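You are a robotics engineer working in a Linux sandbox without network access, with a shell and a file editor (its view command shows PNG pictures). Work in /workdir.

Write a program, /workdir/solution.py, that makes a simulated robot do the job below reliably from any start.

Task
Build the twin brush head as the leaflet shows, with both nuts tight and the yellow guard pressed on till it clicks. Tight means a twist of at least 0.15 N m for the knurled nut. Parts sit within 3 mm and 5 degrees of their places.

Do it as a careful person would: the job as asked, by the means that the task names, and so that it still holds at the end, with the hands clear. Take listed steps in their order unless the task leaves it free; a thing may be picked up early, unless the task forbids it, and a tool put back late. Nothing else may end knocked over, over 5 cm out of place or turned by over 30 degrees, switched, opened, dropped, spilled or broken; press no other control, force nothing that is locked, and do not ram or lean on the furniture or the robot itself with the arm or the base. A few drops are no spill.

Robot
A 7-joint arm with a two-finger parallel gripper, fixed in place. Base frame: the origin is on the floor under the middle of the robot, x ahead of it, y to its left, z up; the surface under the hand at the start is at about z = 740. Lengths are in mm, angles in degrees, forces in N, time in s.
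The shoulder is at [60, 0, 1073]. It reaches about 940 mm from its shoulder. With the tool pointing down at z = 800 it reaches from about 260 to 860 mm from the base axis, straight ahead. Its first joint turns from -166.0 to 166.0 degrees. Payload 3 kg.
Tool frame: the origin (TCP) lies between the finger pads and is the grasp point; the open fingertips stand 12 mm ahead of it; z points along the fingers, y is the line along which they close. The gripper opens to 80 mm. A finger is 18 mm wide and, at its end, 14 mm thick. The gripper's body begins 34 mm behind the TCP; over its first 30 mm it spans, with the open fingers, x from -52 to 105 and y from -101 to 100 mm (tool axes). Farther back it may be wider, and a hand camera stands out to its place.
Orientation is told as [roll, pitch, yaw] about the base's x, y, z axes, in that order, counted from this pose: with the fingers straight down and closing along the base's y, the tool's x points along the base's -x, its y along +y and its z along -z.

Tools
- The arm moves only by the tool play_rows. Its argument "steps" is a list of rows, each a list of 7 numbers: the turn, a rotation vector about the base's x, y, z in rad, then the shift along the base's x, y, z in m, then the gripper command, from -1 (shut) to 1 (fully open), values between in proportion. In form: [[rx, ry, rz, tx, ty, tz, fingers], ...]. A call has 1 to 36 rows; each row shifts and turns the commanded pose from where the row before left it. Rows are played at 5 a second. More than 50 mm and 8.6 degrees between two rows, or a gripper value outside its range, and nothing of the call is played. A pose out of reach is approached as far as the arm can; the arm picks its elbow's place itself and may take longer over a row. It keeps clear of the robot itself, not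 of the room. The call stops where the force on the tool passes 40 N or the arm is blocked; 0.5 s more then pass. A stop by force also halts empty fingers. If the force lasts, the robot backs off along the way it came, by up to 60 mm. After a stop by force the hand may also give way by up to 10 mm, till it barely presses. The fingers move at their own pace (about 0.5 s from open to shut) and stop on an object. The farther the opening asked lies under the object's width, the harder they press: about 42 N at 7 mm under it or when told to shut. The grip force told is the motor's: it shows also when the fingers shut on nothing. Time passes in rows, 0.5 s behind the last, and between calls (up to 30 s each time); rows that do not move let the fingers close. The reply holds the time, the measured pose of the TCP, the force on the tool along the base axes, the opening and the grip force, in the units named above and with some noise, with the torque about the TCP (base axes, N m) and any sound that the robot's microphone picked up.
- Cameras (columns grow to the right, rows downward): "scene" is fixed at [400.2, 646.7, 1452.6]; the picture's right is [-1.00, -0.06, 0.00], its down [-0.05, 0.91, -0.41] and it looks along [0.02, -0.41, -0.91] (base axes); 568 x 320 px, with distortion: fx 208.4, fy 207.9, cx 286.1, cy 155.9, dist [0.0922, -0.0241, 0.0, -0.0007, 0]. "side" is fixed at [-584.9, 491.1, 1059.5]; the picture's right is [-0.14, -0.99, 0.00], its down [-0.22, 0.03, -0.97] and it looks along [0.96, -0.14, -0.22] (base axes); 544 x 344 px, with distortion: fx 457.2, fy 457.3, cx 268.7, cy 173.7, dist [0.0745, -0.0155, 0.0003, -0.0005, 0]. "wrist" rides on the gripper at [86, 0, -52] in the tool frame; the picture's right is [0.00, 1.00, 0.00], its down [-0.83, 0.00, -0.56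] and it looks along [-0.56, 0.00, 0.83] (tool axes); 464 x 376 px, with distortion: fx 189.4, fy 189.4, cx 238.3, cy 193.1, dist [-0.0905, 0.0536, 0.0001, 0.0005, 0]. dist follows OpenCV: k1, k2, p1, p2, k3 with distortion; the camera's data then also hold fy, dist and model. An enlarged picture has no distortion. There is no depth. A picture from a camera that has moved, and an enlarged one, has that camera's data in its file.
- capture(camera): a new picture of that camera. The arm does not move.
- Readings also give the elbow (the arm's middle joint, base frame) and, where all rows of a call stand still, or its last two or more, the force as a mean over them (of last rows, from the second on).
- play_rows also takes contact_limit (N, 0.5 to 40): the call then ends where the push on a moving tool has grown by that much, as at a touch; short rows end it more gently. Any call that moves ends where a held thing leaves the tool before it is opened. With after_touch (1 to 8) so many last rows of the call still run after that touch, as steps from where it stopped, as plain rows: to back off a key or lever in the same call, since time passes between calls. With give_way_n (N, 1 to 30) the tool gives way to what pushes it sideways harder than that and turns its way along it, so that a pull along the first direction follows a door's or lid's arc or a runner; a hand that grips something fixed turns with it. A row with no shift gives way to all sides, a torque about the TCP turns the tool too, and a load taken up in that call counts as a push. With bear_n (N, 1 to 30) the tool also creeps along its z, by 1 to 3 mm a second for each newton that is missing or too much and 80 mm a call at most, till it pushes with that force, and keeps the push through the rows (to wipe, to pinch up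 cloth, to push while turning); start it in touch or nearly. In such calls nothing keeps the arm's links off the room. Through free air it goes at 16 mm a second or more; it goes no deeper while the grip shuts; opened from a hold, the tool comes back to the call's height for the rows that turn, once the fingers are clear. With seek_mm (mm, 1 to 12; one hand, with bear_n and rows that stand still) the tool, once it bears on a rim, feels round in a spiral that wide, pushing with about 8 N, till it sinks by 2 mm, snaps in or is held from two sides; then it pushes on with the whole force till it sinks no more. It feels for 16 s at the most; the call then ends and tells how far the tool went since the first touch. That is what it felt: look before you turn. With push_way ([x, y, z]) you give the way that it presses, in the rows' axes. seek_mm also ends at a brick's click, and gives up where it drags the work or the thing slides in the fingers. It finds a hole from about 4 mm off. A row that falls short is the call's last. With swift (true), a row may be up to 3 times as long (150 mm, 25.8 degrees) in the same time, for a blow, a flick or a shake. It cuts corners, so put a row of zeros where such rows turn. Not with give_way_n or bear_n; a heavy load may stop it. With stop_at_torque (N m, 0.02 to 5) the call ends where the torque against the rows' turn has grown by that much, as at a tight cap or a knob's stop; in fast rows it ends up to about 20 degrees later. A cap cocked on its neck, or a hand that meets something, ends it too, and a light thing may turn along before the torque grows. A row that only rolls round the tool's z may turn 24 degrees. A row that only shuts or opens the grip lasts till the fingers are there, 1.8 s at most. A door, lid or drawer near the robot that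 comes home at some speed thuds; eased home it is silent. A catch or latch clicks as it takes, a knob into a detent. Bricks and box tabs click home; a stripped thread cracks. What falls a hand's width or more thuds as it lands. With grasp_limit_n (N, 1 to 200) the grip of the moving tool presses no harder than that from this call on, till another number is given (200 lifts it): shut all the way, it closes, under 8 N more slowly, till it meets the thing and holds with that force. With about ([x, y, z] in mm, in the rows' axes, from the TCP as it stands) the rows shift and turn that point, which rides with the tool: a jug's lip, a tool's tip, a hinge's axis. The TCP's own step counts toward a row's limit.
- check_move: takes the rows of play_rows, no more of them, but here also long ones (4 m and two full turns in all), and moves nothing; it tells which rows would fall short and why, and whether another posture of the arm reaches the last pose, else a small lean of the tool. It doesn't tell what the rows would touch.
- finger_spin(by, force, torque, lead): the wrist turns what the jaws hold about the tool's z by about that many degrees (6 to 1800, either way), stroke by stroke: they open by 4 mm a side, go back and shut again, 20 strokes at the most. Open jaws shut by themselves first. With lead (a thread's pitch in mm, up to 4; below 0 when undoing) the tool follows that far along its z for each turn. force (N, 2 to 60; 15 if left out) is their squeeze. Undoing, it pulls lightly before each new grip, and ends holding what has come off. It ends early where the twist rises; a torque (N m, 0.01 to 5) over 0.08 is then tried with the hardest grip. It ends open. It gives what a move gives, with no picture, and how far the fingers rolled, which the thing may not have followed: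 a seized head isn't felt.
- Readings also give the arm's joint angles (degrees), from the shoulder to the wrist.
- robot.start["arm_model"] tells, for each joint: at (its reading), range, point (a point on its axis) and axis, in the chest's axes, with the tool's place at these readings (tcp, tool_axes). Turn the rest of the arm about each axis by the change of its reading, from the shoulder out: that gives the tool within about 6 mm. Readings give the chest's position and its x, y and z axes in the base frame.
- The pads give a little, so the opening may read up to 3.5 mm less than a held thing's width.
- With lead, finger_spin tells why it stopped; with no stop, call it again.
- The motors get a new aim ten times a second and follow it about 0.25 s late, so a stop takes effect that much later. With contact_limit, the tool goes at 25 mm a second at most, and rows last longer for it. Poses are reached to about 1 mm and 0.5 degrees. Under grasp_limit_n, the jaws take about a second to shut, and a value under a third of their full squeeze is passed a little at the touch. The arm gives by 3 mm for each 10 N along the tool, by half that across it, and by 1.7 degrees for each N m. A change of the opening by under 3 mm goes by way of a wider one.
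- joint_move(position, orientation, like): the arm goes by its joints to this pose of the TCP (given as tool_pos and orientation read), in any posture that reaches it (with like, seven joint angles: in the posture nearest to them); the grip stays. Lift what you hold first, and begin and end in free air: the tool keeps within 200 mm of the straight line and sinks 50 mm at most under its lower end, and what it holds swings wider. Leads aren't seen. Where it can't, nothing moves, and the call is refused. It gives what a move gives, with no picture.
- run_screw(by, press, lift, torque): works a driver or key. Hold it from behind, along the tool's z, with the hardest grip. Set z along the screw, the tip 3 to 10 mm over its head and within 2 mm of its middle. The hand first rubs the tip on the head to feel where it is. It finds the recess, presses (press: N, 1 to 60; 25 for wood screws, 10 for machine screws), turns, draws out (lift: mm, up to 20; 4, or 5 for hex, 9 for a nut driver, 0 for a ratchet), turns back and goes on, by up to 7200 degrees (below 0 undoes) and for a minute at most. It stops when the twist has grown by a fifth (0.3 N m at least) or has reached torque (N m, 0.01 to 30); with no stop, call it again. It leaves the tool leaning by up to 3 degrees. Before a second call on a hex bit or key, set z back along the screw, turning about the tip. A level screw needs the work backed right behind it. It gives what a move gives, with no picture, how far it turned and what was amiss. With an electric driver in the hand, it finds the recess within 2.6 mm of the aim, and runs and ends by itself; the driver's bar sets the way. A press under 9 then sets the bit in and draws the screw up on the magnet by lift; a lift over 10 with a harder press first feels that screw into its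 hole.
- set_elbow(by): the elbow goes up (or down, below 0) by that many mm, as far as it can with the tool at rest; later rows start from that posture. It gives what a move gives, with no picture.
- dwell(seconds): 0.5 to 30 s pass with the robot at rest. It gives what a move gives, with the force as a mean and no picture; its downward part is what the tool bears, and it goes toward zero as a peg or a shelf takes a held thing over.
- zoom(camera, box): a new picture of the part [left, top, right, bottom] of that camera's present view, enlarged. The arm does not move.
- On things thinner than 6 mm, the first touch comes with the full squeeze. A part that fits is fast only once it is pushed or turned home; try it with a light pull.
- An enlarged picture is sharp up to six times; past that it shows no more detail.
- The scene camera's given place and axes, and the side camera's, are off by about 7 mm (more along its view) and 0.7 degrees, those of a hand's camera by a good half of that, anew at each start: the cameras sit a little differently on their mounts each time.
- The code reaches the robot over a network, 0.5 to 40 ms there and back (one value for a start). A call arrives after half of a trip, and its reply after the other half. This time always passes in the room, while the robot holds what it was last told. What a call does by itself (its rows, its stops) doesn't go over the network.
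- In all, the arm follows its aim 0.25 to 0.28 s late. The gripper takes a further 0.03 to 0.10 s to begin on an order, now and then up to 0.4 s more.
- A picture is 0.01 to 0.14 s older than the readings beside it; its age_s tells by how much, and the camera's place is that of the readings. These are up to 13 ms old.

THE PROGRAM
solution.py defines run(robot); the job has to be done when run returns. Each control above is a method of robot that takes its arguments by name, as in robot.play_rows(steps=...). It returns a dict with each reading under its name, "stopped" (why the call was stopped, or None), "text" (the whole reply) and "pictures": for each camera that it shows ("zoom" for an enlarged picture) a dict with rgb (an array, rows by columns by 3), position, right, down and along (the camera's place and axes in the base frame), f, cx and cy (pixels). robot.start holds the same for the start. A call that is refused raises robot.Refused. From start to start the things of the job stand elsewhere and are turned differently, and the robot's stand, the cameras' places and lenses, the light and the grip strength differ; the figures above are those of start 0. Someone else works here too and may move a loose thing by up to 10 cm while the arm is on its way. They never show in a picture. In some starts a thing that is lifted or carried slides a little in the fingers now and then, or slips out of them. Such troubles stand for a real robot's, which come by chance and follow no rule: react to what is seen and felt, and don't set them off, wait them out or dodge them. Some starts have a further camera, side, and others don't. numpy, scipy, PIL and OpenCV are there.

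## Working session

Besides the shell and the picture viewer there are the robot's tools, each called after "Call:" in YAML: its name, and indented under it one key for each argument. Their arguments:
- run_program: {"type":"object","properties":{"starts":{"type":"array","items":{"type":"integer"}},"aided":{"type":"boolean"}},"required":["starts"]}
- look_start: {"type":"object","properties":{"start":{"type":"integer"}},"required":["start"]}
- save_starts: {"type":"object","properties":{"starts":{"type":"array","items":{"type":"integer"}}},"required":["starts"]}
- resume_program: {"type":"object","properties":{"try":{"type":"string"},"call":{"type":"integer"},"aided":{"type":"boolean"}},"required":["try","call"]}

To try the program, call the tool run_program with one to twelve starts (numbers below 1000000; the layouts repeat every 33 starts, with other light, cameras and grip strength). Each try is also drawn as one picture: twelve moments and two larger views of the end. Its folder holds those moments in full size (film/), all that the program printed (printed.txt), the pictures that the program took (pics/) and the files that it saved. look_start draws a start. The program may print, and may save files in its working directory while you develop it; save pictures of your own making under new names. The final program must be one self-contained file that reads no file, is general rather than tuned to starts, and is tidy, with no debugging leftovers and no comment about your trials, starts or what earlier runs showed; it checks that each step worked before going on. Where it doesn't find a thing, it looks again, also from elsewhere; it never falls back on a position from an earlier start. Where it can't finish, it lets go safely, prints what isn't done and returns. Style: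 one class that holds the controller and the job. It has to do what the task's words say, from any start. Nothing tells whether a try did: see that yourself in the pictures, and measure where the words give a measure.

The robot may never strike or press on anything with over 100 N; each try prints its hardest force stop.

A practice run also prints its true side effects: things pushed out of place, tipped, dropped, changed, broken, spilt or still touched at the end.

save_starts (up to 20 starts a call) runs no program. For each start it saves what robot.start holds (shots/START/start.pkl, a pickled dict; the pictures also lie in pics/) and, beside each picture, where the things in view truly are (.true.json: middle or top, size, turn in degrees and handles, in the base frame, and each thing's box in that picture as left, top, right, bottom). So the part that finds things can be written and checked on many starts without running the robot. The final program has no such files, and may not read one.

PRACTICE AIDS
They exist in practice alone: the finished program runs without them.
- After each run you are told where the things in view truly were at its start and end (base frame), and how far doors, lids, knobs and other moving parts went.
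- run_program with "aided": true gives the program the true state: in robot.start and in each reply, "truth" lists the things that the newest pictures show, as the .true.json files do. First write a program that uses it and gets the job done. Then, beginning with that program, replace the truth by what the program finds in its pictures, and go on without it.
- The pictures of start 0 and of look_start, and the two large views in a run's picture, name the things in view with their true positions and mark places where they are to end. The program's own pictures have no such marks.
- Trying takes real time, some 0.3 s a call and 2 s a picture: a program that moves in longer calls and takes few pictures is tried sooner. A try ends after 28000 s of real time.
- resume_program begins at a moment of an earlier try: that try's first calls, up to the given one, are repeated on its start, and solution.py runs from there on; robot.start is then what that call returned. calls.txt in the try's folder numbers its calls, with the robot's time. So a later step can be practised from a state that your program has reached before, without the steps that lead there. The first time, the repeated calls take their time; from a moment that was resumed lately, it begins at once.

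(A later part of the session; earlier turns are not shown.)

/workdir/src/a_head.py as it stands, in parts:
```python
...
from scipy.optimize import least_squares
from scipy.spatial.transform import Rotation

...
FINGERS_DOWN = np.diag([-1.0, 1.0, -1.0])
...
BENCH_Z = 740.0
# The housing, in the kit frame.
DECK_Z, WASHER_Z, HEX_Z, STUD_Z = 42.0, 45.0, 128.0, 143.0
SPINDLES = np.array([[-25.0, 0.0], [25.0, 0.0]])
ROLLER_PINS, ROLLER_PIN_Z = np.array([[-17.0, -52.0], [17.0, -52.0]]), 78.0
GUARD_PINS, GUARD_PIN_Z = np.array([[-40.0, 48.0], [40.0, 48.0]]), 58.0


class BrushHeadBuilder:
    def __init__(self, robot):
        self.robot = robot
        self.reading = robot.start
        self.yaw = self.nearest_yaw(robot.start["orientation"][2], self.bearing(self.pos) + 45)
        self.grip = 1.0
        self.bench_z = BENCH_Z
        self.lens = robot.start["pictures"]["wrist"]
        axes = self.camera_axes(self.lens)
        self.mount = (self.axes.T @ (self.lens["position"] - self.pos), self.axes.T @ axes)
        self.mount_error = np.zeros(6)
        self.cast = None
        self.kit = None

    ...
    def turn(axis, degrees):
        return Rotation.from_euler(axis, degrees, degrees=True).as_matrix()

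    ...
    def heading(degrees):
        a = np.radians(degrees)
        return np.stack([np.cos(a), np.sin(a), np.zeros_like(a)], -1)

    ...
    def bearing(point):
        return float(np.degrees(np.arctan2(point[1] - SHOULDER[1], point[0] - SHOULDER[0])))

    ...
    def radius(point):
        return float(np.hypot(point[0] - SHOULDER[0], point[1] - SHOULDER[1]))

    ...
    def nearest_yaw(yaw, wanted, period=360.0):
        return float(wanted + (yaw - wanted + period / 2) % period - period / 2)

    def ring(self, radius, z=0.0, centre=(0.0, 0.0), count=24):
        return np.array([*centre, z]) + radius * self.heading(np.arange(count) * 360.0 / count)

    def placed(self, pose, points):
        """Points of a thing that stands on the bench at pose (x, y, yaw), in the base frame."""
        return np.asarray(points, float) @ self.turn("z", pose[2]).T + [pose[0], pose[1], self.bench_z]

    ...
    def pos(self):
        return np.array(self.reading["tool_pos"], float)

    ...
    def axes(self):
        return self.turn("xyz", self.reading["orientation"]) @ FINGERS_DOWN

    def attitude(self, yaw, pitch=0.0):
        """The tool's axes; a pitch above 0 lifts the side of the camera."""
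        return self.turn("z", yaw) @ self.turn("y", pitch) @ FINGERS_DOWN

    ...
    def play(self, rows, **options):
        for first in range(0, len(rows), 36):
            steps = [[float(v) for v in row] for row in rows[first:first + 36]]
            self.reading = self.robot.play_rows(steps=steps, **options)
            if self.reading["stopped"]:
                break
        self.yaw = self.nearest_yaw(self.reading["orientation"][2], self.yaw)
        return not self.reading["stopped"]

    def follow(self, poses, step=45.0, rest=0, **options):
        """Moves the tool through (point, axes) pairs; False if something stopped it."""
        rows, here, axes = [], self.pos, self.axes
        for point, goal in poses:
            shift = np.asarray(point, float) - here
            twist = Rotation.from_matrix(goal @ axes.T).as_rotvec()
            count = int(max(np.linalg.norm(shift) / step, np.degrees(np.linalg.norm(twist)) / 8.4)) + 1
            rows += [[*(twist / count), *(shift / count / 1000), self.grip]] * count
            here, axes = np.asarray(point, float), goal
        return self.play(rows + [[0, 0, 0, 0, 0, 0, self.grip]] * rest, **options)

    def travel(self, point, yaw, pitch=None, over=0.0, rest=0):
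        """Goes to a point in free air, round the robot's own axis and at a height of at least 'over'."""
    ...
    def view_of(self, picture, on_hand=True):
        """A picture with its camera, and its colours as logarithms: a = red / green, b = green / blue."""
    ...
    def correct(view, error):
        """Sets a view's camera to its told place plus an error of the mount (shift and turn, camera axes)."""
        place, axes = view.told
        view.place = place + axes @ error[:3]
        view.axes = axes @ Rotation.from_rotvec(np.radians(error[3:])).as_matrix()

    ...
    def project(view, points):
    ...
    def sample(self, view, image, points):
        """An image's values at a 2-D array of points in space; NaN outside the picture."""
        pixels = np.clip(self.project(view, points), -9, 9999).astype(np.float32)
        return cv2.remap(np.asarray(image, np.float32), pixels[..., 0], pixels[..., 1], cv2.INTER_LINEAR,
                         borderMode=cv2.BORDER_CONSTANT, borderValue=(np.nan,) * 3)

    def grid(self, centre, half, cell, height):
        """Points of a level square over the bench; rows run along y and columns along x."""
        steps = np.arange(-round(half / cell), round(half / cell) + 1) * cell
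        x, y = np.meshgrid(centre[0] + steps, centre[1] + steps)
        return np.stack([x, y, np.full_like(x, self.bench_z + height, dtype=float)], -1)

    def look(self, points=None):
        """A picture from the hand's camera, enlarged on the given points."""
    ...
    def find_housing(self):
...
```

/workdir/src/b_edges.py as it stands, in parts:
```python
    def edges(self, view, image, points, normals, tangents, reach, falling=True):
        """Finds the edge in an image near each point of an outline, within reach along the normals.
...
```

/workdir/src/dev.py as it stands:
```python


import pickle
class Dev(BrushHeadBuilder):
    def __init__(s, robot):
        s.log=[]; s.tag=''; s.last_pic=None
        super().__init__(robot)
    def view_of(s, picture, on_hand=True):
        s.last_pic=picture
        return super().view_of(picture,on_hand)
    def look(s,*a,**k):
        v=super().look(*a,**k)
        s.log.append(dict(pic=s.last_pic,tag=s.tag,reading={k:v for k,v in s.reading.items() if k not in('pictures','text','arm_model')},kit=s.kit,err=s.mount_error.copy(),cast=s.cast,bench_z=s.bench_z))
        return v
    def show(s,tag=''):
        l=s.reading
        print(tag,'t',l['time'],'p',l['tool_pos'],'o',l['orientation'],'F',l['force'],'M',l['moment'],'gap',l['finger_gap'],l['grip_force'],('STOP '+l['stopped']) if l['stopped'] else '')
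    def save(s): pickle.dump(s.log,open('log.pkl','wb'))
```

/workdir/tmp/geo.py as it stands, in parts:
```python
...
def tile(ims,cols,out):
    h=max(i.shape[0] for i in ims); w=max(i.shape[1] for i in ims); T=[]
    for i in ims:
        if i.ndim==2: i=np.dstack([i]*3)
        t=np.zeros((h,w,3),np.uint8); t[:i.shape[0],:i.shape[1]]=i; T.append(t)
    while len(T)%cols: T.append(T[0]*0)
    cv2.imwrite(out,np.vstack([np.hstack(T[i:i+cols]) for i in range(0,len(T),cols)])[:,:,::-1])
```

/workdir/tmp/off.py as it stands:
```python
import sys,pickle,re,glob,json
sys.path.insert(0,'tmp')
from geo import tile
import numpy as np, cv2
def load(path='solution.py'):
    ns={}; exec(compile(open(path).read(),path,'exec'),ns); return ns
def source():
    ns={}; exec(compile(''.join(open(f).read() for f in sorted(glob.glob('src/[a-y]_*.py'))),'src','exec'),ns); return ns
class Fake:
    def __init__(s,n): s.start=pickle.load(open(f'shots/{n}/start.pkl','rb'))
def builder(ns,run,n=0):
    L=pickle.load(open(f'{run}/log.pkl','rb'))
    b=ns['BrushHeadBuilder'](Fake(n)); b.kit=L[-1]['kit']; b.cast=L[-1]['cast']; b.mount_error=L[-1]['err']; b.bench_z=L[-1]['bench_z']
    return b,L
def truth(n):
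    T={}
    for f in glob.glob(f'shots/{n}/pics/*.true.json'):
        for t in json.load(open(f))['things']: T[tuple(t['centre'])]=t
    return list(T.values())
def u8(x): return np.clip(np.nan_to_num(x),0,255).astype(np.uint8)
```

```bash
cd /workdir; python3 - <<'E'
s=open('src/a_head.py').read()
s=s.replace('''DECK_Z, WASHER_Z, HEX_Z, STUD_Z = 42.0, 45.0, 128.0, 143.0
SPINDLES = np.array([[-25.0, 0.0], [25.0, 0.0]])
ROLLER_PINS, ROLLER_PIN_Z = np.array([[-17.0, -52.0], [17.0, -52.0]]), 78.0
GUARD_PINS, GUARD_PIN_Z = np.array([[-40.0, 48.0], [40.0, 48.0]]), 58.0
''','''DECK_Z, WASHER_Z, HEX_Z, STUD_Z = 40.0, 43.0, 126.0, 140.0
WASHER_RADIUS, STUD_TOP_RADIUS = 10.85, 3.05
SPINDLES = np.array([[-24.5, 0.0], [24.5, 0.0]])
ROLLER_PINS, ROLLER_PIN_Z = np.array([[-17.0, -52.0], [17.0, -52.0]]), 76.0
GUARD_PINS, GUARD_PIN_Z = np.array([[-40.0, 47.5], [40.0, 47.5]]), 56.0
''')
open('src/a_head.py','w').write(s)
E
cat > src/c_cal.py <<'E'

    def clear_of_spindles(self, view, points):
        """Which points the camera sees past the bare spindles."""
        sight = view.place - points
        sight = (sight * ((self.bench_z + STUD_Z - points[:, 2]) / sight[:, 2])[:, None])[:, :2]
        clear = np.ones(len(points), bool)
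        for xy in SPINDLES:
            offset = self.placed(self.kit, [*xy, 0])[:2] - points[:, :2]
            share = np.clip(np.sum(offset * sight, 1) / np.maximum(np.sum(sight ** 2, 1), 1e-6), 0, 1)
            clear &= np.linalg.norm(share[:, None] * sight - offset, axis=1) > 8.5
        return clear

    def fit_housing(self, views):
        """Fits the housing's pose, the bench's height and the camera's mount to the washers and stud tops."""
        def adopt(x):
            self.kit, self.bench_z, self.mount_error = x[:3], x[3], x[4:]
            for view in views:
                self.correct(view, self.mount_error)

        def misfit(x):
            adopt(x)
            return np.concatenate([gap(self.placed(self.kit, points))[good] for gap, points, good in found]
                                  + [[(x[3] - BENCH_Z) * 0.3], x[4:7] * 0.02, x[7:] * 0.2])

        spokes = np.vstack([self.ring(1, count=36)] * 2)
        washers = np.vstack([self.ring(WASHER_RADIUS, WASHER_Z, xy, 36) for xy in SPINDLES])
        studs = np.vstack([self.ring(STUD_TOP_RADIUS, STUD_Z, xy, 36) for xy in SPINDLES])
        x = np.r_[self.kit, self.bench_z, self.mount_error]
        for reach in (7, 4, 2, 1.5, 1, 0.7):
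            found, normals = [], spokes @ self.turn("z", self.kit[2]).T
            tangents = np.cross([0, 0, 1], normals)
            for view in views:
                points = self.placed(self.kit, washers)
                gap, strength = self.edges(view, view.rgb[..., 0] / 150, points, normals, tangents, reach)
                found.append((gap, washers, (strength > 0.05) & self.clear_of_spindles(view, points)))
                if reach <= 2:
                    colours = np.dstack([2 * view.a, 2 * view.b, view.light])
                    gap, strength = self.edges(view, colours, self.placed(self.kit, studs), normals, tangents,
                                               reach, falling=False)
                    found.append((gap, studs, strength > 0.08))
            x = least_squares(misfit, x, loss="cauchy", f_scale=reach / 6, max_nfev=15).x
        return np.sum(np.abs(misfit(x)) < 0.25) / (len(views) * (len(washers) + len(studs)))

    def calibrate(self):
        """Looks at the housing from all round, which tells its place and how the camera sits on the hand."""
        for nudge in (0, 20):
            middle = self.placed(self.kit, [0, 0, 0])
            corners = self.placed(self.kit, [[x, y, z] for x in (-42, 42) for y in (-18, 18) for z in (DECK_Z, STUD_Z + 8)])
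            views = []
            for turned, pitch, back in ((-75, 0, 0), (-20, -22, 25), (15, 0, -50), (60, 28, -30),
                                        (105, 0, 10), (150, -22, 0), (185, 10, -10)):
                yaw = self.bearing(middle) + turned - nudge
                self.travel(middle - back * self.heading(yaw) + [0, 0, 195], yaw, pitch, rest=1)
                views.append(self.look(corners))
            self.quality = self.fit_housing(views)
            if self.quality > 0.45:
                return
            self.bench_z, self.mount_error = BENCH_Z, np.zeros(6)
            self.find_housing()
        raise RuntimeError("the housing could not be measured")

    def set_opening(self, opening, **options):
        self.grip = float(np.clip(opening / 40 - 1, -1, 1))
        return self.play([[0, 0, 0, 0, 0, 0, self.grip]] * 2, **options)

    def in_hand(self, points):
        return self.pos + np.asarray(points, float) @ self.axes.T
E
cat > tmp/x2.py <<'E'
def run(robot):
    b=Dev(robot)
    try:
        b.tag='find'; b.find_housing(); b.tag='cal'; b.calibrate(); print(b.kit,b.bench_z,b.mount_error,b.quality)
        T={}
        for t in b.reading['truth']+robot.start['truth']: T[tuple(t['centre'])]=t
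        seen=set()
        for t in T.values():
            c=np.array(t['centre']); h=t['size'][2]; w=t['size'][0]
            if t['name'] in seen or not 340<b.radius(c)<700: continue
            if min(np.linalg.norm(np.array(k)[:2]-c[:2]) for k in T if k!=tuple(c))<(90 if w>30 else 55) or np.linalg.norm(c[:2]-b.kit[:2])<190: continue
            seen.add(t['name']); yaw=b.bearing(c)
            top=np.array([c[0],c[1],740+h]); b.grip=1 if w>30 else 0.1
            b.travel(top+[0,0,55],yaw,0,over=930,rest=1)
            b.tag='table '+t['name']; b.look(np.vstack([b.ring(w/2+8,z,c[:2]) for z in (740,740+h)]))
            z=755 if h<30 else 776
            b.follow([([c[0],c[1],z+15],b.attitude(yaw))]); b.follow([([c[0],c[1],z],b.attitude(yaw))],contact_limit=8); b.show(t['name'])
            b.set_opening(0); b.show('shut')
            b.follow([([c[0],c[1],z+100],b.attitude(yaw))],rest=1); b.show('up')
            b.tag='hand '+t['name']; b.look(b.in_hand([[x,y,zz] for x in(-14,14) for y in (-17,17) for zz in (-8,8)]))
            b.follow([([c[0],c[1],z+10],b.attitude(yaw))]); b.follow([([c[0],c[1],z-5],b.attitude(yaw))],contact_limit=3); b.show('down')
            b.set_opening(min(80,w+20)); b.follow([([c[0],c[1],z+100],b.attitude(yaw))])
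        for k in range(20): b.play([[0,0,0,.0002,0,0,b.grip]]); print(b.pos,end=' ')
    finally: b.save()
E
cat > mk.sh <<'E'
cd /workdir; cat src/[a-y]_*.py src/dev.py $1 > solution.py; python3 -m py_compile solution.py
E
sh mk.sh tmp/x2.py
```

```text
(no output)
```

Call:
run_program:
  starts: [0,5]
  aided: true

```text
start 0: the program ran to its end; ended at 74 s after 69 calls; force stops 3, the hardest at 40 N; side effects: none; picture: runs/008_start0/film.png
truly, at the start (base frame, mm): steel wire wheel middle [23.0, 580.0, 747.0], turned -136.0 degrees; spacer collar middle [429.0, 182.0, 747.0], turned -4.0 degrees; steel wire wheel middle [224.0, 395.0, 747.0], turned 24.0 degrees; spacer collar middle [348.0, 198.0, 747.0], turned -101.0 degrees; brass wire wheel middle [115.0, 681.0, 747.0], turned -138.0 degrees; spacer collar middle [438.0, 250.0, 747.0], turned -146.0 degrees; brass wire wheel middle [185.0, 632.0, 747.0], turned -20.0 degrees; spacer collar middle [343.0, 293.0, 747.0], turned -55.0 degrees; red nylon wheel middle [248.0, 730.0, 747.0], turned -158.0 degrees; spacer collar middle [345.0, 641.0, 747.0], turned -31.0 degrees; red nylon wheel middle [87.0, 519.0, 747.0], turned -81.0 degrees; spacer collar middle [488.0, 527.0, 747.0], turned -72.0 degrees; guide roller middle [539.0, 152.0, 760.0], turned -11.0 degrees; guide roller middle [295.0, 268.0, 760.0], turned -34.0 degrees; knurled nut middle [648.0, 341.0, 750.0], turned 88.0 degrees; knurled nut middle [215.0, 500.0, 750.0], turned 135.0 degrees
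truly, at the end (base frame, mm): steel wire wheel middle [23.0, 580.0, 747.0], turned -136.0 degrees; spacer collar middle [429.0, 182.0, 747.0], turned -4.0 degrees; steel wire wheel middle [224.0, 395.0, 747.0], turned 24.0 degrees; spacer collar middle [348.0, 198.0, 747.0], turned -101.0 degrees; brass wire wheel middle [115.0, 681.0, 747.0], turned -138.0 degrees; spacer collar middle [438.0, 250.0, 747.0], turned -146.0 degrees; brass wire wheel middle [185.0, 632.0, 747.0], turned -20.0 degrees; spacer collar middle [343.0, 293.0, 747.0], turned -55.0 degrees; red nylon wheel middle [248.0, 730.0, 747.0], turned -158.0 degrees; spacer collar middle [345.0, 641.0, 747.0], turned -31.0 degrees; red nylon wheel middle [87.0, 519.0, 747.0], turned -81.0 degrees; spacer collar middle [488.0, 527.0, 747.0], turned -72.0 degrees; guide roller middle [540.0, 152.0, 760.0], turned -11.0 degrees; guide roller middle [295.0, 268.0, 760.0], turned -34.0 degrees; knurled nut middle [648.0, 341.0, 750.0], turned 88.0 degrees; knurled nut middle [215.0, 500.0, 750.0], turned 135.0 degrees
.95211734 315.22122999] 740.1204200318338 [-1.98859286 -0.79480787  3.3707308   0.36927422  0.30701708 -0.33874284] 0.46130952380952384
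spacer collar t 30.0 p [428.7, 183.1, 754.0] o [0.3, -0.2, 26.0] F [-0.4, -0.4, 0.6] M [-0.03, 0.01, -0.05] gap 43.7 0.0 
shut t 31.2 p [428.7, 182.9, 754.0] o [0.3, -0.2, 26.0] F [-0.4, -0.7, -0.5] M [0.01, 0.0, -0.02] gap 22.8 41.9 
up t 32.5 p [427.7, 180.6, 852.2] o [0.0, 0.1, 26.5] F [0.1, 0.2, -0.2] M [0.05, -0.01, -0.02] gap 22.8 41.7 
down t 34.8 p [428.7, 182.0, 754.2] o [0.1, 0.1, 26.0] F [-0.7, 0.5, 0.8] M [-0.03, -0.01, 0.0] gap 22.8 42.0 STOP stopped in row 1: the force on the tool passed its limit at 40 N (the readings are from after the stop); the commanded pose is now the measured one
guide roller t 41.3 p [538.2, 152.5, 774.9] o [0.1, -0.3, 17.3] F [-0.2, -0.3, 0.1] M [0.0, 0.03, 0.03] gap 43.8 0.0 
shut t 42.4 p [538.1, 152.2, 774.9] o [0.1, -0.3, 17.3] F [0.0, 0.4, 1.1] M [-0.02, 0.02, 0.01] gap 21.2 42.2 
up t 43.7 p [538.0, 150.9, 876.0] o [0.2, 0.0, 17.8] F [-0.6, 0.1, -0.5] M [0.01, 0.03, -0.03] gap 21.2 42.2 
down t 46.3 p [538.8, 151.8, 774.9] o [0.0, -0.1, 17.5] F [0.1, -0.9, 1.1] M [0.01, 0.03, -0.02] gap 21.2 42.4 STOP stopped in row 1: the force on the tool changed by as much as was asked; the commanded pose now lies on the row's line, as far along as the tool got
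knurled nut t 53.5 p [651.5, 344.1, 799.9] o [1.1, -0.5, 30.3] F [-0.8, -0.4, -0.2] M [0.0, 0.0, -0.01] gap 43.8 0.1 STOP stopped in row 1: the force on the tool changed by as much as was asked; the commanded pose now lies on the row's line, as far along as the tool got
shut t 54.7 p [651.7, 343.9, 800.3] o [0.8, -0.3, 30.0] F [-0.6, 0.2, 0.5] M [0.1, -0.01, 0.02] gap 0.0 32.1 
up t 55.8 p [647.0, 341.3, 854.9] o [-0.1, -0.1, 30.0] F [0.6, 0.0, -0.7] M [0.01, 0.0, -0.01] gap 0.0 32.4 
down t 57.8 p [648.5, 342.0, 800.8] o [0.5, 0.2, 30.0] F [-1.0, -1.0, 1.3] M [0.15, 0.06, 0.05] gap 0.0 0.0 STOP stopped in row 1: the force on the tool changed by as much as was asked; the commanded pose now lies on the row's line, as far along as the tool got
[648.3 343.2 854. ] [648.5 342.3 854.2] [648.4 342.3 854.1] [648.4 342.3 854.1] [648.4 342.3 854.1] [649.6 341.3 855. ] [649.4 341.6 853.9] [649.5 341.6 854.1] [650.7 340.2 854.1] [650.6 340.5 855.2] [650.6 340.5 855. ] [650.6 340.5 855. ] [650.4 341.5 855. ] [650.4 341.4 855. ] [651.5 341.5 855. ] [651.5 341.5 855.1] [651.5 341.5 855.1] [651.5 341.5 855.1] [651.5 341.5 855.1] [651.5 341.5 855.1]

start 5: the program crashed; ended at 50 s after 34 calls; force stops 0; side effects: none; picture: runs/008_start5/film.png
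truly, at the start (base frame, mm): steel wire wheel middle [653.0, 319.0, 747.0], turned -77.0 degrees; spacer collar middle [752.0, 193.0, 747.0], turned 134.0 degrees; steel wire wheel middle [456.0, 332.0, 747.0], turned 127.0 degrees; spacer collar middle [441.0, 220.0, 747.0], turned 158.0 degrees; brass wire wheel middle [469.0, 430.0, 747.0], turned -59.0 degrees; spacer collar middle [429.0, -134.0, 747.0], turned -110.0 degrees; brass wire wheel middle [637.0, 456.0, 747.0], turned -121.0 degrees; spacer collar middle [587.0, -121.0, 747.0], turned -111.0 degrees; red nylon wheel middle [565.0, 278.0, 747.0], turned -177.0 degrees; spacer collar middle [492.0, -216.0, 747.0], turned 86.0 degrees; red nylon wheel middle [437.0, 130.0, 747.0], turned 63.0 degrees; spacer collar middle [504.0, 45.0, 747.0], turned -5.0 degrees; guide roller middle [453.0, -35.0, 760.0], turned -145.0 degrees; guide roller middle [527.0, -46.0, 760.0], turned -122.0 degrees; knurled nut middle [662.0, -162.0, 750.0], turned 168.0 degrees; knurled nut middle [743.0, -115.0, 750.0], turned 151.0 degrees
truly, at the end (base frame, mm): steel wire wheel middle [653.0, 319.0, 747.0], turned -77.0 degrees; spacer collar middle [752.0, 193.0, 747.0], turned 134.0 degrees; steel wire wheel middle [456.0, 332.0, 747.0], turned 127.0 degrees; spacer collar middle [441.0, 220.0, 747.0], turned 158.0 degrees; brass wire wheel middle [469.0, 430.0, 747.0], turned -59.0 degrees; spacer collar middle [429.0, -134.0, 747.0], turned -110.0 degrees; brass wire wheel middle [637.0, 456.0, 747.0], turned -121.0 degrees; spacer collar middle [587.0, -121.0, 747.0], turned -111.0 degrees; red nylon wheel middle [565.0, 278.0, 747.0], turned -177.0 degrees; spacer collar middle [492.0, -216.0, 747.0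], turned 86.0 degrees; red nylon wheel middle [437.0, 130.0, 747.0], turned 63.0 degrees; spacer collar middle [504.0, 45.0, 747.0], turned -5.0 degrees; guide roller middle [453.0, -35.0, 760.0], turned -145.0 degrees; guide roller middle [527.0, -46.0, 760.0], turned -122.0 degrees; knurled nut middle [662.0, -162.0, 750.0], turned 168.0 degrees; knurled nut middle [743.0, -115.0, 750.0], turned 151.0 degrees
Traceback (most recent call last):
  File "solution.py", line 394, in run
    b.tag='find'; b.find_housing(); b.tag='cal'; b.calibrate(); print(b.kit,b.bench_z,b.mount_error,b.quality)
                                                 ~~~~~~~~~~~^^
  File "solution.py", line 365, in calibrate
    raise RuntimeError("the housing could not be measured")
RuntimeError: the housing could not be measured
```

```bash
cd /workdir; cat > tmp/t1.py <<'E'
import sys,time; sys.path.insert(0,'tmp')
from off import *
ns=source(); np.set_printoptions(suppress=True,linewidth=200,precision=2)
ims=[]
for run in ('runs/008_start0','runs/008_start5'):
    b,L=builder(ns,run); C=[l for l in L if l['tag']=='cal'][:7]
    b.kit=C[0]['kit']; b.bench_z=740; b.mount_error=np.zeros(6)
    V=[b.view_of(l['pic']) for l in C]; t=time.time()
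    for k in range(2):
        q=b.fit_housing(V); print(q,b.kit,b.bench_z,b.mount_error,time.time()-t)
    for v in V:
        im=cv2.resize(u8(v.rgb),None,fx=2,fy=2)
        for xy in ns['SPINDLES']:
            for r,z in((10.85,43),(3.05,140)):
                for u in b.project(v,b.placed(b.kit,b.ring(r,z,xy))): cv2.circle(im,tuple(np.rint(u*2+.5).astype(int)),1,(255,0,0),-1)
        ims.append(cv2.resize(im,None,fx=.5,fy=.5,interpolation=cv2.INTER_AREA))
    ims.append(ims[0]*0)
L=pickle.load(open('runs/008_start0/log.pkl','rb'))
ims+=[l['pic']['rgb'] for l in L if l['tag'][:4] in('tabl','hand')][:4]
tile(ims[:4]+ims[8:12]+ims[16:],4,'tmp/a.png')
E
python3 tmp/t1.py
```

```text
0.46130952380952384 [346.82 508.95 315.22] 740.1204200318338 [-1.99 -0.79  3.37  0.37  0.31 -0.34] 0.48880577087402344
0.439484126984127 [346.83 508.94 315.23] 740.074951564519 [-2.   -0.82  3.38  0.37  0.32 -0.35] 0.9360542297363281
0.42857142857142855 [604.74 115.06 270.14] 740.0682165073518 [ 3.44 -2.13  1.2  -0.5   0.14  0.05] 0.4832322597503662
0.4107142857142857 [604.73 115.08 270.12] 740.0900242009882 [ 3.48 -2.1   1.21 -0.49  0.12  0.06] 0.8764808177947998
```

View /workdir/tmp/a.png

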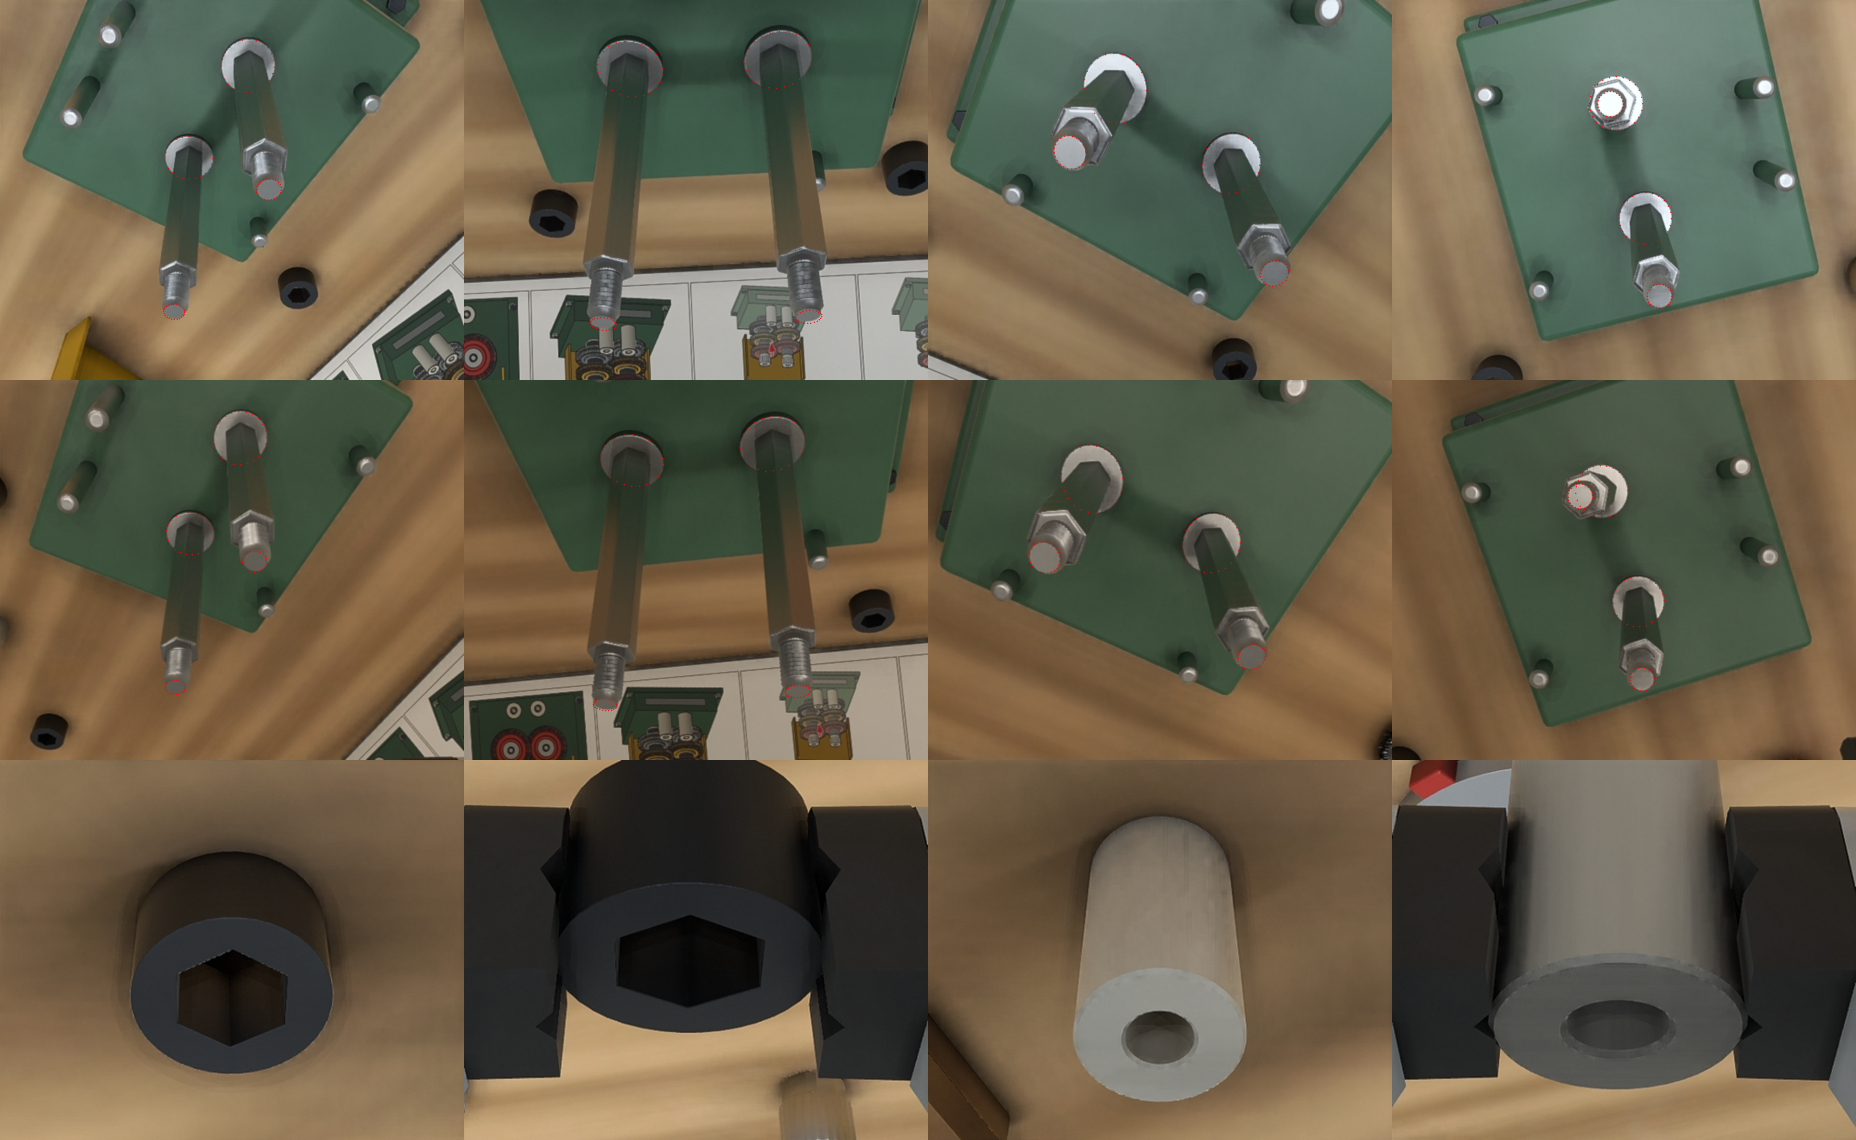

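```bash
cd /workdir; cat > tmp/t2.py <<'E'
import sys,time; sys.path.insert(0,'tmp')
from off import *
from scipy.optimize import least_squares
ns=source(); np.set_printoptions(suppress=True,linewidth=200,precision=2)
D=[]
for run in sorted(glob.glob('runs/00[78]_*')):
    b,L=builder(ns,run); C=[l for l in L if l['tag']=='cal'][:7]
    b.kit=C[0]['kit']; b.bench_z=740; b.mount_error=np.zeros(6)
    V=[b.view_of(l['pic']) for l in C]; b.fit_housing(V); obs=[]
    for i,v in enumerate(V):
        for s,xy in enumerate(ns['SPINDLES']):
            for k,(r,z) in enumerate(((10.85,43),(3.05,140))):
                c=b.placed(b.kit,[*xy,z]); N=b.ring(1,count=60); x=np.array([0,0,r])
                for reach in (2,1.2,.8,.5):
                    P=c+[*x[:2],0]+r*N
                    f,st=b.edges(v,v.rgb[...,0]/150 if k==0 else np.dstack([2*v.a,2*v.b,v.light]),P,N,np.cross([0,0,1],N),reach,k==0)
                    ok=(st>.05)&(b.clear_of_spindles(v,P) if k==0 else True)
                    if ok.sum()<10: break
                    x=least_squares(lambda x:f(c+[*x[:2],0]+x[2]*N)[ok],x,loss='cauchy',f_scale=.1).x
                else:
                    e=f(c+[*x[:2],0]+x[2]*N)[ok]
                    obs.append((i,s,k,b.project(v,c+[*x[:2],0]),x[2],(abs(e)<.12).sum()))
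    D.append((b,V,obs,np.r_[b.kit,b.bench_z,b.mount_error]))
print(np.median([o[4] for d in D for o in d[2] if o[2]==0]),np.median([o[4] for d in D for o in d[2] if o[2]==1]))
def res(y,det=False):
    out=[]; sx,sx2,wz,sz,du,dv=y[:6]
    for j,(b,V,obs,_) in enumerate(D):
        x=y[6+10*j:][:10]; b.bench_z=740
        for v in V: b.correct(v,x[4:])
        T=np.full((7,8),np.nan)
        for i,s,k,u,r,n in obs:
            if n<20: continue
            P=b.placed(x[:3],[(2*s-1)*(sx,sx2)[k],0,(wz,sz)[k]]); v=V[i]
            e=(b.project(v,P)+[du,dv]-u)*((P-v.place)@v.axes[:,2])/v.focal[0]; out+=list(e); T[i,k*4+s*2:k*4+s*2+2]=e
        out.append(x[3]-740)
        if det: print(x); 
        if det and j in(0,4): print(T)
    return np.array(out)
y=least_squares(res,np.r_[24.5,24.5,43,140,0,0,np.concatenate([d[3] for d in D])],loss='cauchy',f_scale=.1).x
print(y[:6]); r=res(y,True); print(np.median(abs(r)))
E
python3 tmp/t2.py
```

```text
10.855710518136423 3.0478693946354154
[ 24.46  24.43  43.73 140.23   1.61  -0.88]
[347.03 509.06 315.92 740.     1.05   0.64   4.35   1.12  -0.73  -1.2 ]
[[  nan   nan   nan   nan  0.01 -0.01   nan   nan]
 [  nan   nan   nan   nan   nan   nan   nan   nan]
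 [  nan   nan   nan   nan   nan   nan  0.01  0.  ]
 [  nan   nan   nan   nan  0.    0.02 -0.01 -0.27]
 [  nan   nan   nan   nan   nan   nan   nan   nan]
 [  nan   nan   nan   nan   nan   nan -0.02  0.01]
 [  nan   nan   nan   nan  0.02  0.01   nan   nan]]
[417.57 438.84 315.31 740.     1.18   0.35  -5.53   0.26  -0.14  -0.29]
[384.75 505.     0.47 740.     3.38  -1.46   1.56  -0.02   0.06  -0.75]
[504.91 314.95 269.3  740.    -5.87  -4.34  -2.88  -2.03   1.43   1.17]
[346.86 509.02 315.25 740.    -2.03  -0.8    3.64   0.43   0.48  -0.33]
[[-0.01  0.15   nan   nan  0.03  0.01   nan   nan]
 [  nan   nan   nan   nan   nan   nan  0.27  0.56]
 [ 0.01 -0.04 -0.04 -0.03  0.03 -0.08  0.08  0.02]
 [  nan   nan   nan   nan -0.04 -0.   -0.06  0.07]
 [  nan   nan  0.1  -0.03   nan   nan  0.03 -0.09]
 [ 0.04 -0.05 -0.03  0.04 -0.1   0.   -0.13  0.01]
 [-0.    0.05 -0.    0.    0.01 -0.     nan   nan]]
[604.79 115.03 270.11 740.     3.41  -2.2    1.41  -0.46   0.29   0.06]
0.011219658381583928
```

```bash
cd /workdir; cat > src/b_edges.py <<'E'

    def edges(self, view, image, points, normals, tangents, reach, falling=True):
        """Finds the edge in an image near each point of an outline, within reach to either side of it.

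        Gives a function of the points' assumed places that tells their distances from those edges, in mm,
        and the edges' strengths. With 'falling', only a drop along the normal counts as an edge.
        """
        pixels = self.project(view, points)
        across = (self.project(view, points + 0.1 * tangents) - pixels) @ [[0, 1], [-1, 0]]
        across *= (np.sign(np.sum(across * (self.project(view, points + 0.1 * normals) - pixels), 1))
                   / np.linalg.norm(across, axis=1))[:, None]
        pixel_size = (points - view.place) @ view.axes[:, 2] / view.focal[0]
        span = max(reach / np.median(pixel_size), 1.5)
        blur = max(1.0, span / 12)
        steps = np.arange(-span - 3 * blur, span + 3 * blur, blur / 2)
        lines = (pixels[:, None] + steps[:, None] * across[:, None]).astype(np.float32)
        profile = cv2.remap(np.asarray(image, np.float32), lines[..., 0], lines[..., 1], cv2.INTER_LINEAR,
                            borderMode=cv2.BORDER_CONSTANT, borderValue=(np.nan,) * 3)
        slope = 5 * gaussian_filter1d(profile, 2, axis=1, order=1, mode="nearest")
        slope = np.nan_to_num(-slope if falling else np.linalg.norm(np.atleast_3d(slope), axis=2))
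        peak = np.argmax(slope * np.where(np.abs(steps) < span, 1 - 0.5 * (steps / span) ** 2, 0), 1)
        peak, rows = np.clip(peak, 2, len(steps) - 3), np.arange(len(points))
        peak += np.argmax([slope[rows, peak + k] for k in (-1, 0, 1)], 0) - 1
        before, top, after = (slope[rows, peak + k] for k in (-1, 0, 1))
        shift = steps[peak] + blur / 4 * (before - after) / np.minimum(before - 2 * top + after, -1e-9)
        strength = np.where((top >= before) & (top >= after), np.maximum(top, 0), 0)
        shift = np.where(strength > 0, shift, 0)
        return (lambda places: (np.sum((self.project(view, places) - pixels) * across, 1) - shift) * pixel_size), strength
E
sed -i 's/(abs(e)<.12)/(abs(e)<.15)/' tmp/t2.py; python3 tmp/t2.py; python3 tmp/t1.py
```

```text
10.901877853411834 3.0242236136337315
[ 24.44  24.49  43.27 139.54   0.37   0.85]
[346.85 509.   315.21 740.    -1.9   -1.43   3.97   0.08   0.37  -0.28]
[[-0.02  0.   -0.06  0.06  0.03 -0.13  0.03 -0.06]
 [-0.3   0.05 -0.32  0.11 -0.24  0.06 -0.13  0.  ]
 [ 0.04 -0.16  0.02 -0.18  0.06  0.04  0.13  0.06]
 [-0.11 -0.69   nan   nan  0.01 -0.52  0.   -0.36]
 [ 0.13  0.05  0.06  0.06  0.15  0.04 -0.02  0.02]
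 [-0.1  -0.24  0.   -0.29 -0.18 -0.07 -0.05 -0.07]
 [ 0.06 -0.    0.03 -0.06  0.03  0.03 -0.06  0.03]]
[417.64 438.79 315.01 740.    -0.48  -0.39  -4.56  -0.13   0.39  -0.08]
[384.74 504.88   0.16 740.     2.6   -1.99   1.48  -0.36   0.24  -0.4 ]
[505.04 314.76 270.02 740.    -2.28   0.09  -3.88  -0.36  -0.15   0.33]
[346.79 508.93 315.25 740.    -1.98  -1.51   3.77   0.1    0.35  -0.35]
[[-0.21  0.08 -0.22  0.08 -0.16 -0.01 -0.13  0.01]
 [ 0.17  0.19  0.18  0.16  0.19  0.23  0.21  0.2 ]
 [-0.   -0.26 -0.03 -0.26  0.01 -0.03  0.09  0.01]
 [-0.05 -0.01   nan   nan  0.    0.08  0.02  0.27]
 [ 0.18 -0.05  0.12  0.01  0.15 -0.09  0.02 -0.07]
 [-0.02 -0.09 -0.04 -0.05 -0.12 -0.04 -0.19 -0.01]
 [ 0.03  0.03 -0.02 -0.03  0.01  0.04 -0.07 -0.01]]
[604.74 115.09 270.06 740.     3.48  -2.42   1.69  -0.61   0.14   0.11]
0.05795010481514269
0.7073412698412699 [346.8  508.95 315.23] 739.9003666187275 [-2.   -0.99  3.36  0.33  0.31 -0.35] 0.6412816047668457
0.7073412698412699 [346.8  508.95 315.23] 739.9013207575645 [-2.   -0.99  3.36  0.33  0.31 -0.35] 1.2495708465576172
0.7212301587301587 [604.74 115.1  270.09] 739.8968909979407 [ 3.49 -2.12  1.31 -0.47  0.11  0.08] 0.6345460414886475
0.7212301587301587 [604.74 115.1  270.09] 739.8967287626494 [ 3.49 -2.12  1.31 -0.47  0.11  0.08] 1.1434125900268555
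```

```bash
cd /workdir; sed -i 's/yaw, pitch, rest=1)/yaw, pitch, rest=5)/; s/self.quality > 0.45/self.quality > 0.4/' src/c_cal.py
python3 - <<'E'
s=open('src/a_head.py').read()
s=s.replace('''

class BrushHeadBuilder:''','''
# The round parts: height, width, the radius of the top face, and the bore (hex: half the width across flats).
WHEEL = dict(height=14.0, width=57.0, face=12.0, bore=6.4, hexagon=True)
PARTS = {
    "steel wheel": SimpleNamespace(**WHEEL),
    "brass wheel": SimpleNamespace(**WHEEL),
    "red wheel": SimpleNamespace(**WHEEL),
    "collar": SimpleNamespace(height=14.0, width=24.0, face=12.0, bore=6.4, hexagon=True),
    "nut": SimpleNamespace(height=21.0, width=24.0, face=11.7, bore=4.2, hexagon=False),
    "roller": SimpleNamespace(height=40.0, width=22.0, face=10.9, bore=4.6, hexagon=False),
}


class BrushHeadBuilder:''',1)
open('src/a_head.py','w').write(s)
E
cat > src/d_parts.py <<'E'

    # ------------------------------------------------------------------ the round parts

    def outline(self, kind):
        """Points and normals of a part's rim and bore, on its top face; a hex bore has a flat toward x."""
        part = PARTS[kind]
        spokes = self.ring(1, count=48)
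        if part.hexagon:
            normals = np.repeat(self.ring(1, count=6), 8, 0)
            bore = part.bore * normals + np.tile(np.linspace(-2.8, 2.8, 8), 6)[:, None] * np.cross([0, 0, 1], normals)
        else:
            normals, bore = spokes, part.bore * spokes
        return np.vstack([part.face * spokes, bore]), np.vstack([spokes, normals])

    def fit_face(self, view, kind, middle, axes, reach, slack):
        """Fits a part's top face to a picture, from a guess of its middle and axes that is good to 'reach'.

        'slack' is how far the height (mm) and the tilts about the guess's x and y (degrees) may be off.
        Gives the middle, the axes and the share of the outline that was seen there.
        """
        points, normals = self.outline(kind)
        logs = np.log(view.rgb + 8)

        cell, span = 0.25, PARTS[kind].face + 1
        plane = self.grid((0, 0), reach + span, cell, -self.bench_z) @ axes.T + middle
        flat = cv2.GaussianBlur(self.sample(view, logs, plane), (0, 0), 1.5)
        down, right = np.nan_to_num(np.gradient(flat, axis=(0, 1)))
        margin, best = round(span / cell), (-1, None)
        size = len(flat) - 2 * margin
        for spin in range(-30, 30, 5) if PARTS[kind].hexagon else (0,):
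            score, turn = np.zeros((size, size)), self.turn("z", spin)
            for (column, row, _), normal in zip(np.rint(points @ turn.T / cell).astype(int) + margin, normals @ turn.T):
                window = np.s_[row:row + size, column:column + size]
                score += np.sqrt(np.linalg.norm(right[window] * normal[0] + down[window] * normal[1], axis=2))
            row, column = np.unravel_index(score.argmax(), score.shape)
            if score.max() > best[0]:
                best = (score.max(), np.array([(column - size // 2) * cell, (row - size // 2) * cell, 0, 0, 0, spin]))

        def pose(x):
            return middle + axes @ x[:3], axes @ self.turn("xy", x[3:5]) @ self.turn("z", x[5])

        def misfit(x):
            centre, turned = pose(x)
            return np.r_[gap(centre + points @ turned.T)[good], 0.1 * x[2:5] / slack, 1e-3 * x[5]]

        x = best[1]
        for near in (1.0, 0.7, 0.4, 0.3):
            centre, turned = pose(x)
            outward = normals @ turned.T
            gap, strength = self.edges(view, logs, centre + points @ turned.T, outward,
                                       np.cross(turned[:, 2], outward), near, falling=False)
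            good = strength > 0.05
            x = least_squares(misfit, x, loss="cauchy", f_scale=near / 4, max_nfev=15).x
        return *pose(x), np.sum(np.abs(misfit(x)[:-4]) < 0.15) / len(points)
E
cat > tmp/t3.py <<'E'
import sys,time; sys.path.insert(0,'tmp')
from off import *
from scipy.optimize import least_squares
ns=source(); np.set_printoptions(suppress=True,linewidth=200,precision=2)
b,L=builder(ns,sys.argv[1]); ims=[]
for l in L:
    if l['tag'][:4] not in('tabl','hand'): continue
    kind=[k for k in ns['PARTS'] if k.split()[0] in l['tag']][0]; P=ns['PARTS'][kind]
    b.reading=l['reading']; v=b.view_of(l['pic']); t=time.time(); yaw=b.reading['orientation'][2]
    if l['tag'][0]=='t': c=np.r_[b.pos[:2],740+P.height]; sl=np.array([.3,.3,.3])
    else: c=b.pos+[0,0,{14:-1,21:3,40:4}[P.height]]; sl=np.array([3,1,5.])
    m,A,q=b.fit_face(v,kind,c,b.turn('z',yaw),5,sl)
    pts,N=b.outline(kind); W=m+pts@A.T
    f,s=b.edges(v,np.log(v.rgb+8),W,N@A.T,np.cross(A[:,2],N@A.T),.5,False)
    e=least_squares(lambda x:f(m+(pts+np.repeat(x,48)[:,None]*N)@A.T),[0,0],loss='cauchy',f_scale=.05).x
    print(l['tag'],m,(m-b.pos)@b.axes,ns['Rotation'].from_matrix(A).as_euler('xyz',degrees=True),round(q,2),'dr',e,round(time.time()-t,2))
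    im=u8((v.rgb/255)**.6*255)
    for u in b.project(v,W): cv2.circle(im,tuple(np.rint(u).astype(int)),1,(255,0,0),-1)
    ims.append(im)
tile(ims,4,'tmp/a.png')
E
python3 tmp/t3.py runs/008_start0
```

```text
table spacer collar [430.18 182.87 754.06] [-1.44  0.44 54.44] [ 0.03 -0.19 -4.4 ] 0.96 dr [-0.01  0.05] 0.15
hand spacer collar [429.27 180.83 852.48] [-1.51 -0.49 -0.29] [ 0.38 -0.01 -4.48] 0.95 dr [-0.02  0.03] 0.15
table guide roller [539.05 151.88 781.25] [ 0.73 -0.22 51.35] [ 0.05  0.1  17.9 ] 0.5 dr [ 0.01 -0.26] 0.09
hand guide roller [541.85 152.25 880.73] [-4.08  0.12 -4.73] [-0.24 -0.23 15.84] 0.5 dr [0.01 0.01] 0.09
table knurled nut [649.05 341.07 761.  ] [-0.22  0.47 53.7 ] [ 0.05  0.03 41.15] 0.6 dr [-0.07  0.14] 0.1
hand knurled nut [649.7  346.82 857.32] [-5.1   3.43 -2.42] [-2.1  -2.1  59.17] 0.24 dr [0.03 0.01] 0.1
```

```bash
cd /workdir; python3 - <<'E'
s=open('src/a_head.py').read()
s=s.replace('''        self.grip = 1.0
''','''        self.aim = (self.pos, self.axes)
        self.grip = 1.0
''',1)
s=s.replace('''        self.yaw = self.nearest_yaw(self.reading["orientation"][2], self.yaw)
        return not''','''        self.yaw = self.nearest_yaw(self.reading["orientation"][2], self.yaw)
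        if self.reading["stopped"]:
            self.aim = (self.pos, self.axes)
        return not''',1)
s=s.replace('''        rows, here, axes = [], self.pos, self.axes
''','''        rows, (here, axes) = [], self.aim
''',1)
s=s.replace('''        return self.play(rows + [[0, 0, 0, 0, 0, 0, self.grip]] * rest, **options)
''','''        self.aim = (here, axes)
        return self.play(rows + [[0, 0, 0, 0, 0, 0, self.grip]] * rest, **options)

    def shift(self, by, **options):
        return self.follow([(self.aim[0] + by, self.aim[1])], **options)
''',1)
open('src/a_head.py','w').write(s)
E
cat > tmp/x3.py <<'E'
def run(robot):
    b=Dev(robot); np.set_printoptions(suppress=True,precision=2)
    try:
        b.tag='find'; b.find_housing(); b.tag='cal'; b.calibrate(); print(b.kit,b.bench_z,b.mount_error,b.quality)
        b.set_opening(0)
        for P in ([-24.5,0,STUD_Z],[24.5,0,STUD_Z],[0,-130,0]):
            p=b.placed(b.kit,P)+[0,0,12]; yaw=b.kit[2]+90; yaw=b.nearest_yaw(yaw,b.bearing(p))
            b.travel(p+[0,0,5],yaw,0,over=930); b.shift([0,0,-9],step=.5,contact_limit=4); b.show('touch'); b.play([[0]*6+[-1]]*3); b.show(); b.shift([0,0,20])
        c=np.array([429,182,754.]); kind='collar'
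        b.grip=.1
        for rel in (0,180,90):
            yaw=b.bearing(c)+rel
            b.travel(c+[0,0,55],yaw,0,over=930 if rel==0 else 0,rest=5)
            b.tag='table '+kind; v=b.look(np.vstack([b.ring(20,z,c[:2]) for z in (740,754)]))
            m,A,q=b.fit_face(v,kind,c,np.eye(3),5,np.array([.03,.3,.3])); print('table',m,q)
        b.follow([(c+[0,0,1],b.attitude(yaw))],step=15,rest=2); b.set_opening(0); b.show('shut')
        def hand():
            b.tag='hand '+kind; v=b.look(b.in_hand([[x,y,zz] for x in(-14,14) for y in (-17,17) for zz in (-8,8)]))
            m,A,q=b.fit_face(v,kind,b.pos,b.axes@FINGERS_DOWN,5,np.array([3,1,5.]))
            off=(m-b.pos)@b.axes; rel=b.axes.T@A; print('hand',m,off,Rotation.from_matrix(FINGERS_DOWN@rel).as_euler('xyz',degrees=True),q); return off,rel
        hand()
        S=b.placed(b.kit,[-24.5,0,0])
        b.travel(S+[0,0,175],b.nearest_yaw(b.kit[2]+90,b.bearing(S)),0,over=930,rest=5)
        off,rel=hand()
        spin=np.degrees(np.arctan2(*(b.axes@rel)[1::-1,0]))
        yaw=b.yaw+b.nearest_yaw(b.kit[2]-spin,0,60)
        for dx,dy,ds in [(0,0,0),(1,0,0),(-1,0,0),(0,1,0),(0,-1,0),(1.7,0,0),(-1.7,0,0),(0,0,4),(0,0,-4),(0,0,8),(0,0,15),(0,0,0)]:
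            A=b.attitude(yaw+ds); goal=S+[0,0,HEX_Z+14+4]-A@off+b.attitude(yaw)@[dx,dy,0]
            b.follow([(goal,A)],step=8,rest=3)
            for k in range(5):
                e=goal-b.pos
                if np.hypot(*e[:2])<.35: break
                b.shift(e*.6,rest=1)
            e0=(b.pos-goal)@A+[dx,dy,0]; y0=b.reading['orientation'][2]-yaw
            b.shift([0,0,-14],step=1,contact_limit=12); st=b.reading['stopped']; b.play([[0]*6+[-1]]*3)
            print((dx,dy,ds),'start',e0,round(y0,1),'end',(b.pos-goal)@A+[dx,dy,0],round(b.reading['orientation'][2]-yaw,1),'F',np.array(b.reading['force'])@A,b.reading['moment'],st and st[:70])
            b.follow([(np.r_[b.aim[0][:2],S[2]+165],b.aim[1])],step=5,rest=2)
            off,rel=hand(); spin=np.degrees(np.arctan2(*(b.axes@rel)[1::-1,0])); yaw=b.yaw+b.nearest_yaw(b.kit[2]-spin,0,60)
        A=b.attitude(yaw); goal=S+[0,0,HEX_Z+14+4]-A@off
        b.follow([(goal,A)],step=8,rest=3); b.shift([0,0,-10],step=1,contact_limit=12); b.shift([0,0,-45],step=2,contact_limit=12); b.show('deep'); print(b.reading['text'])
        b.set_opening(44); print(b.reading['text']); b.shift([0,0,70]); print([t for t in robot.capture(camera='wrist')['truth'] if abs(t['centre'][0]-S[0])<20 and abs(t['centre'][1]-S[1])<20])
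    finally: b.save()
E
sh mk.sh tmp/x3.py
```

```text
(no output)
```

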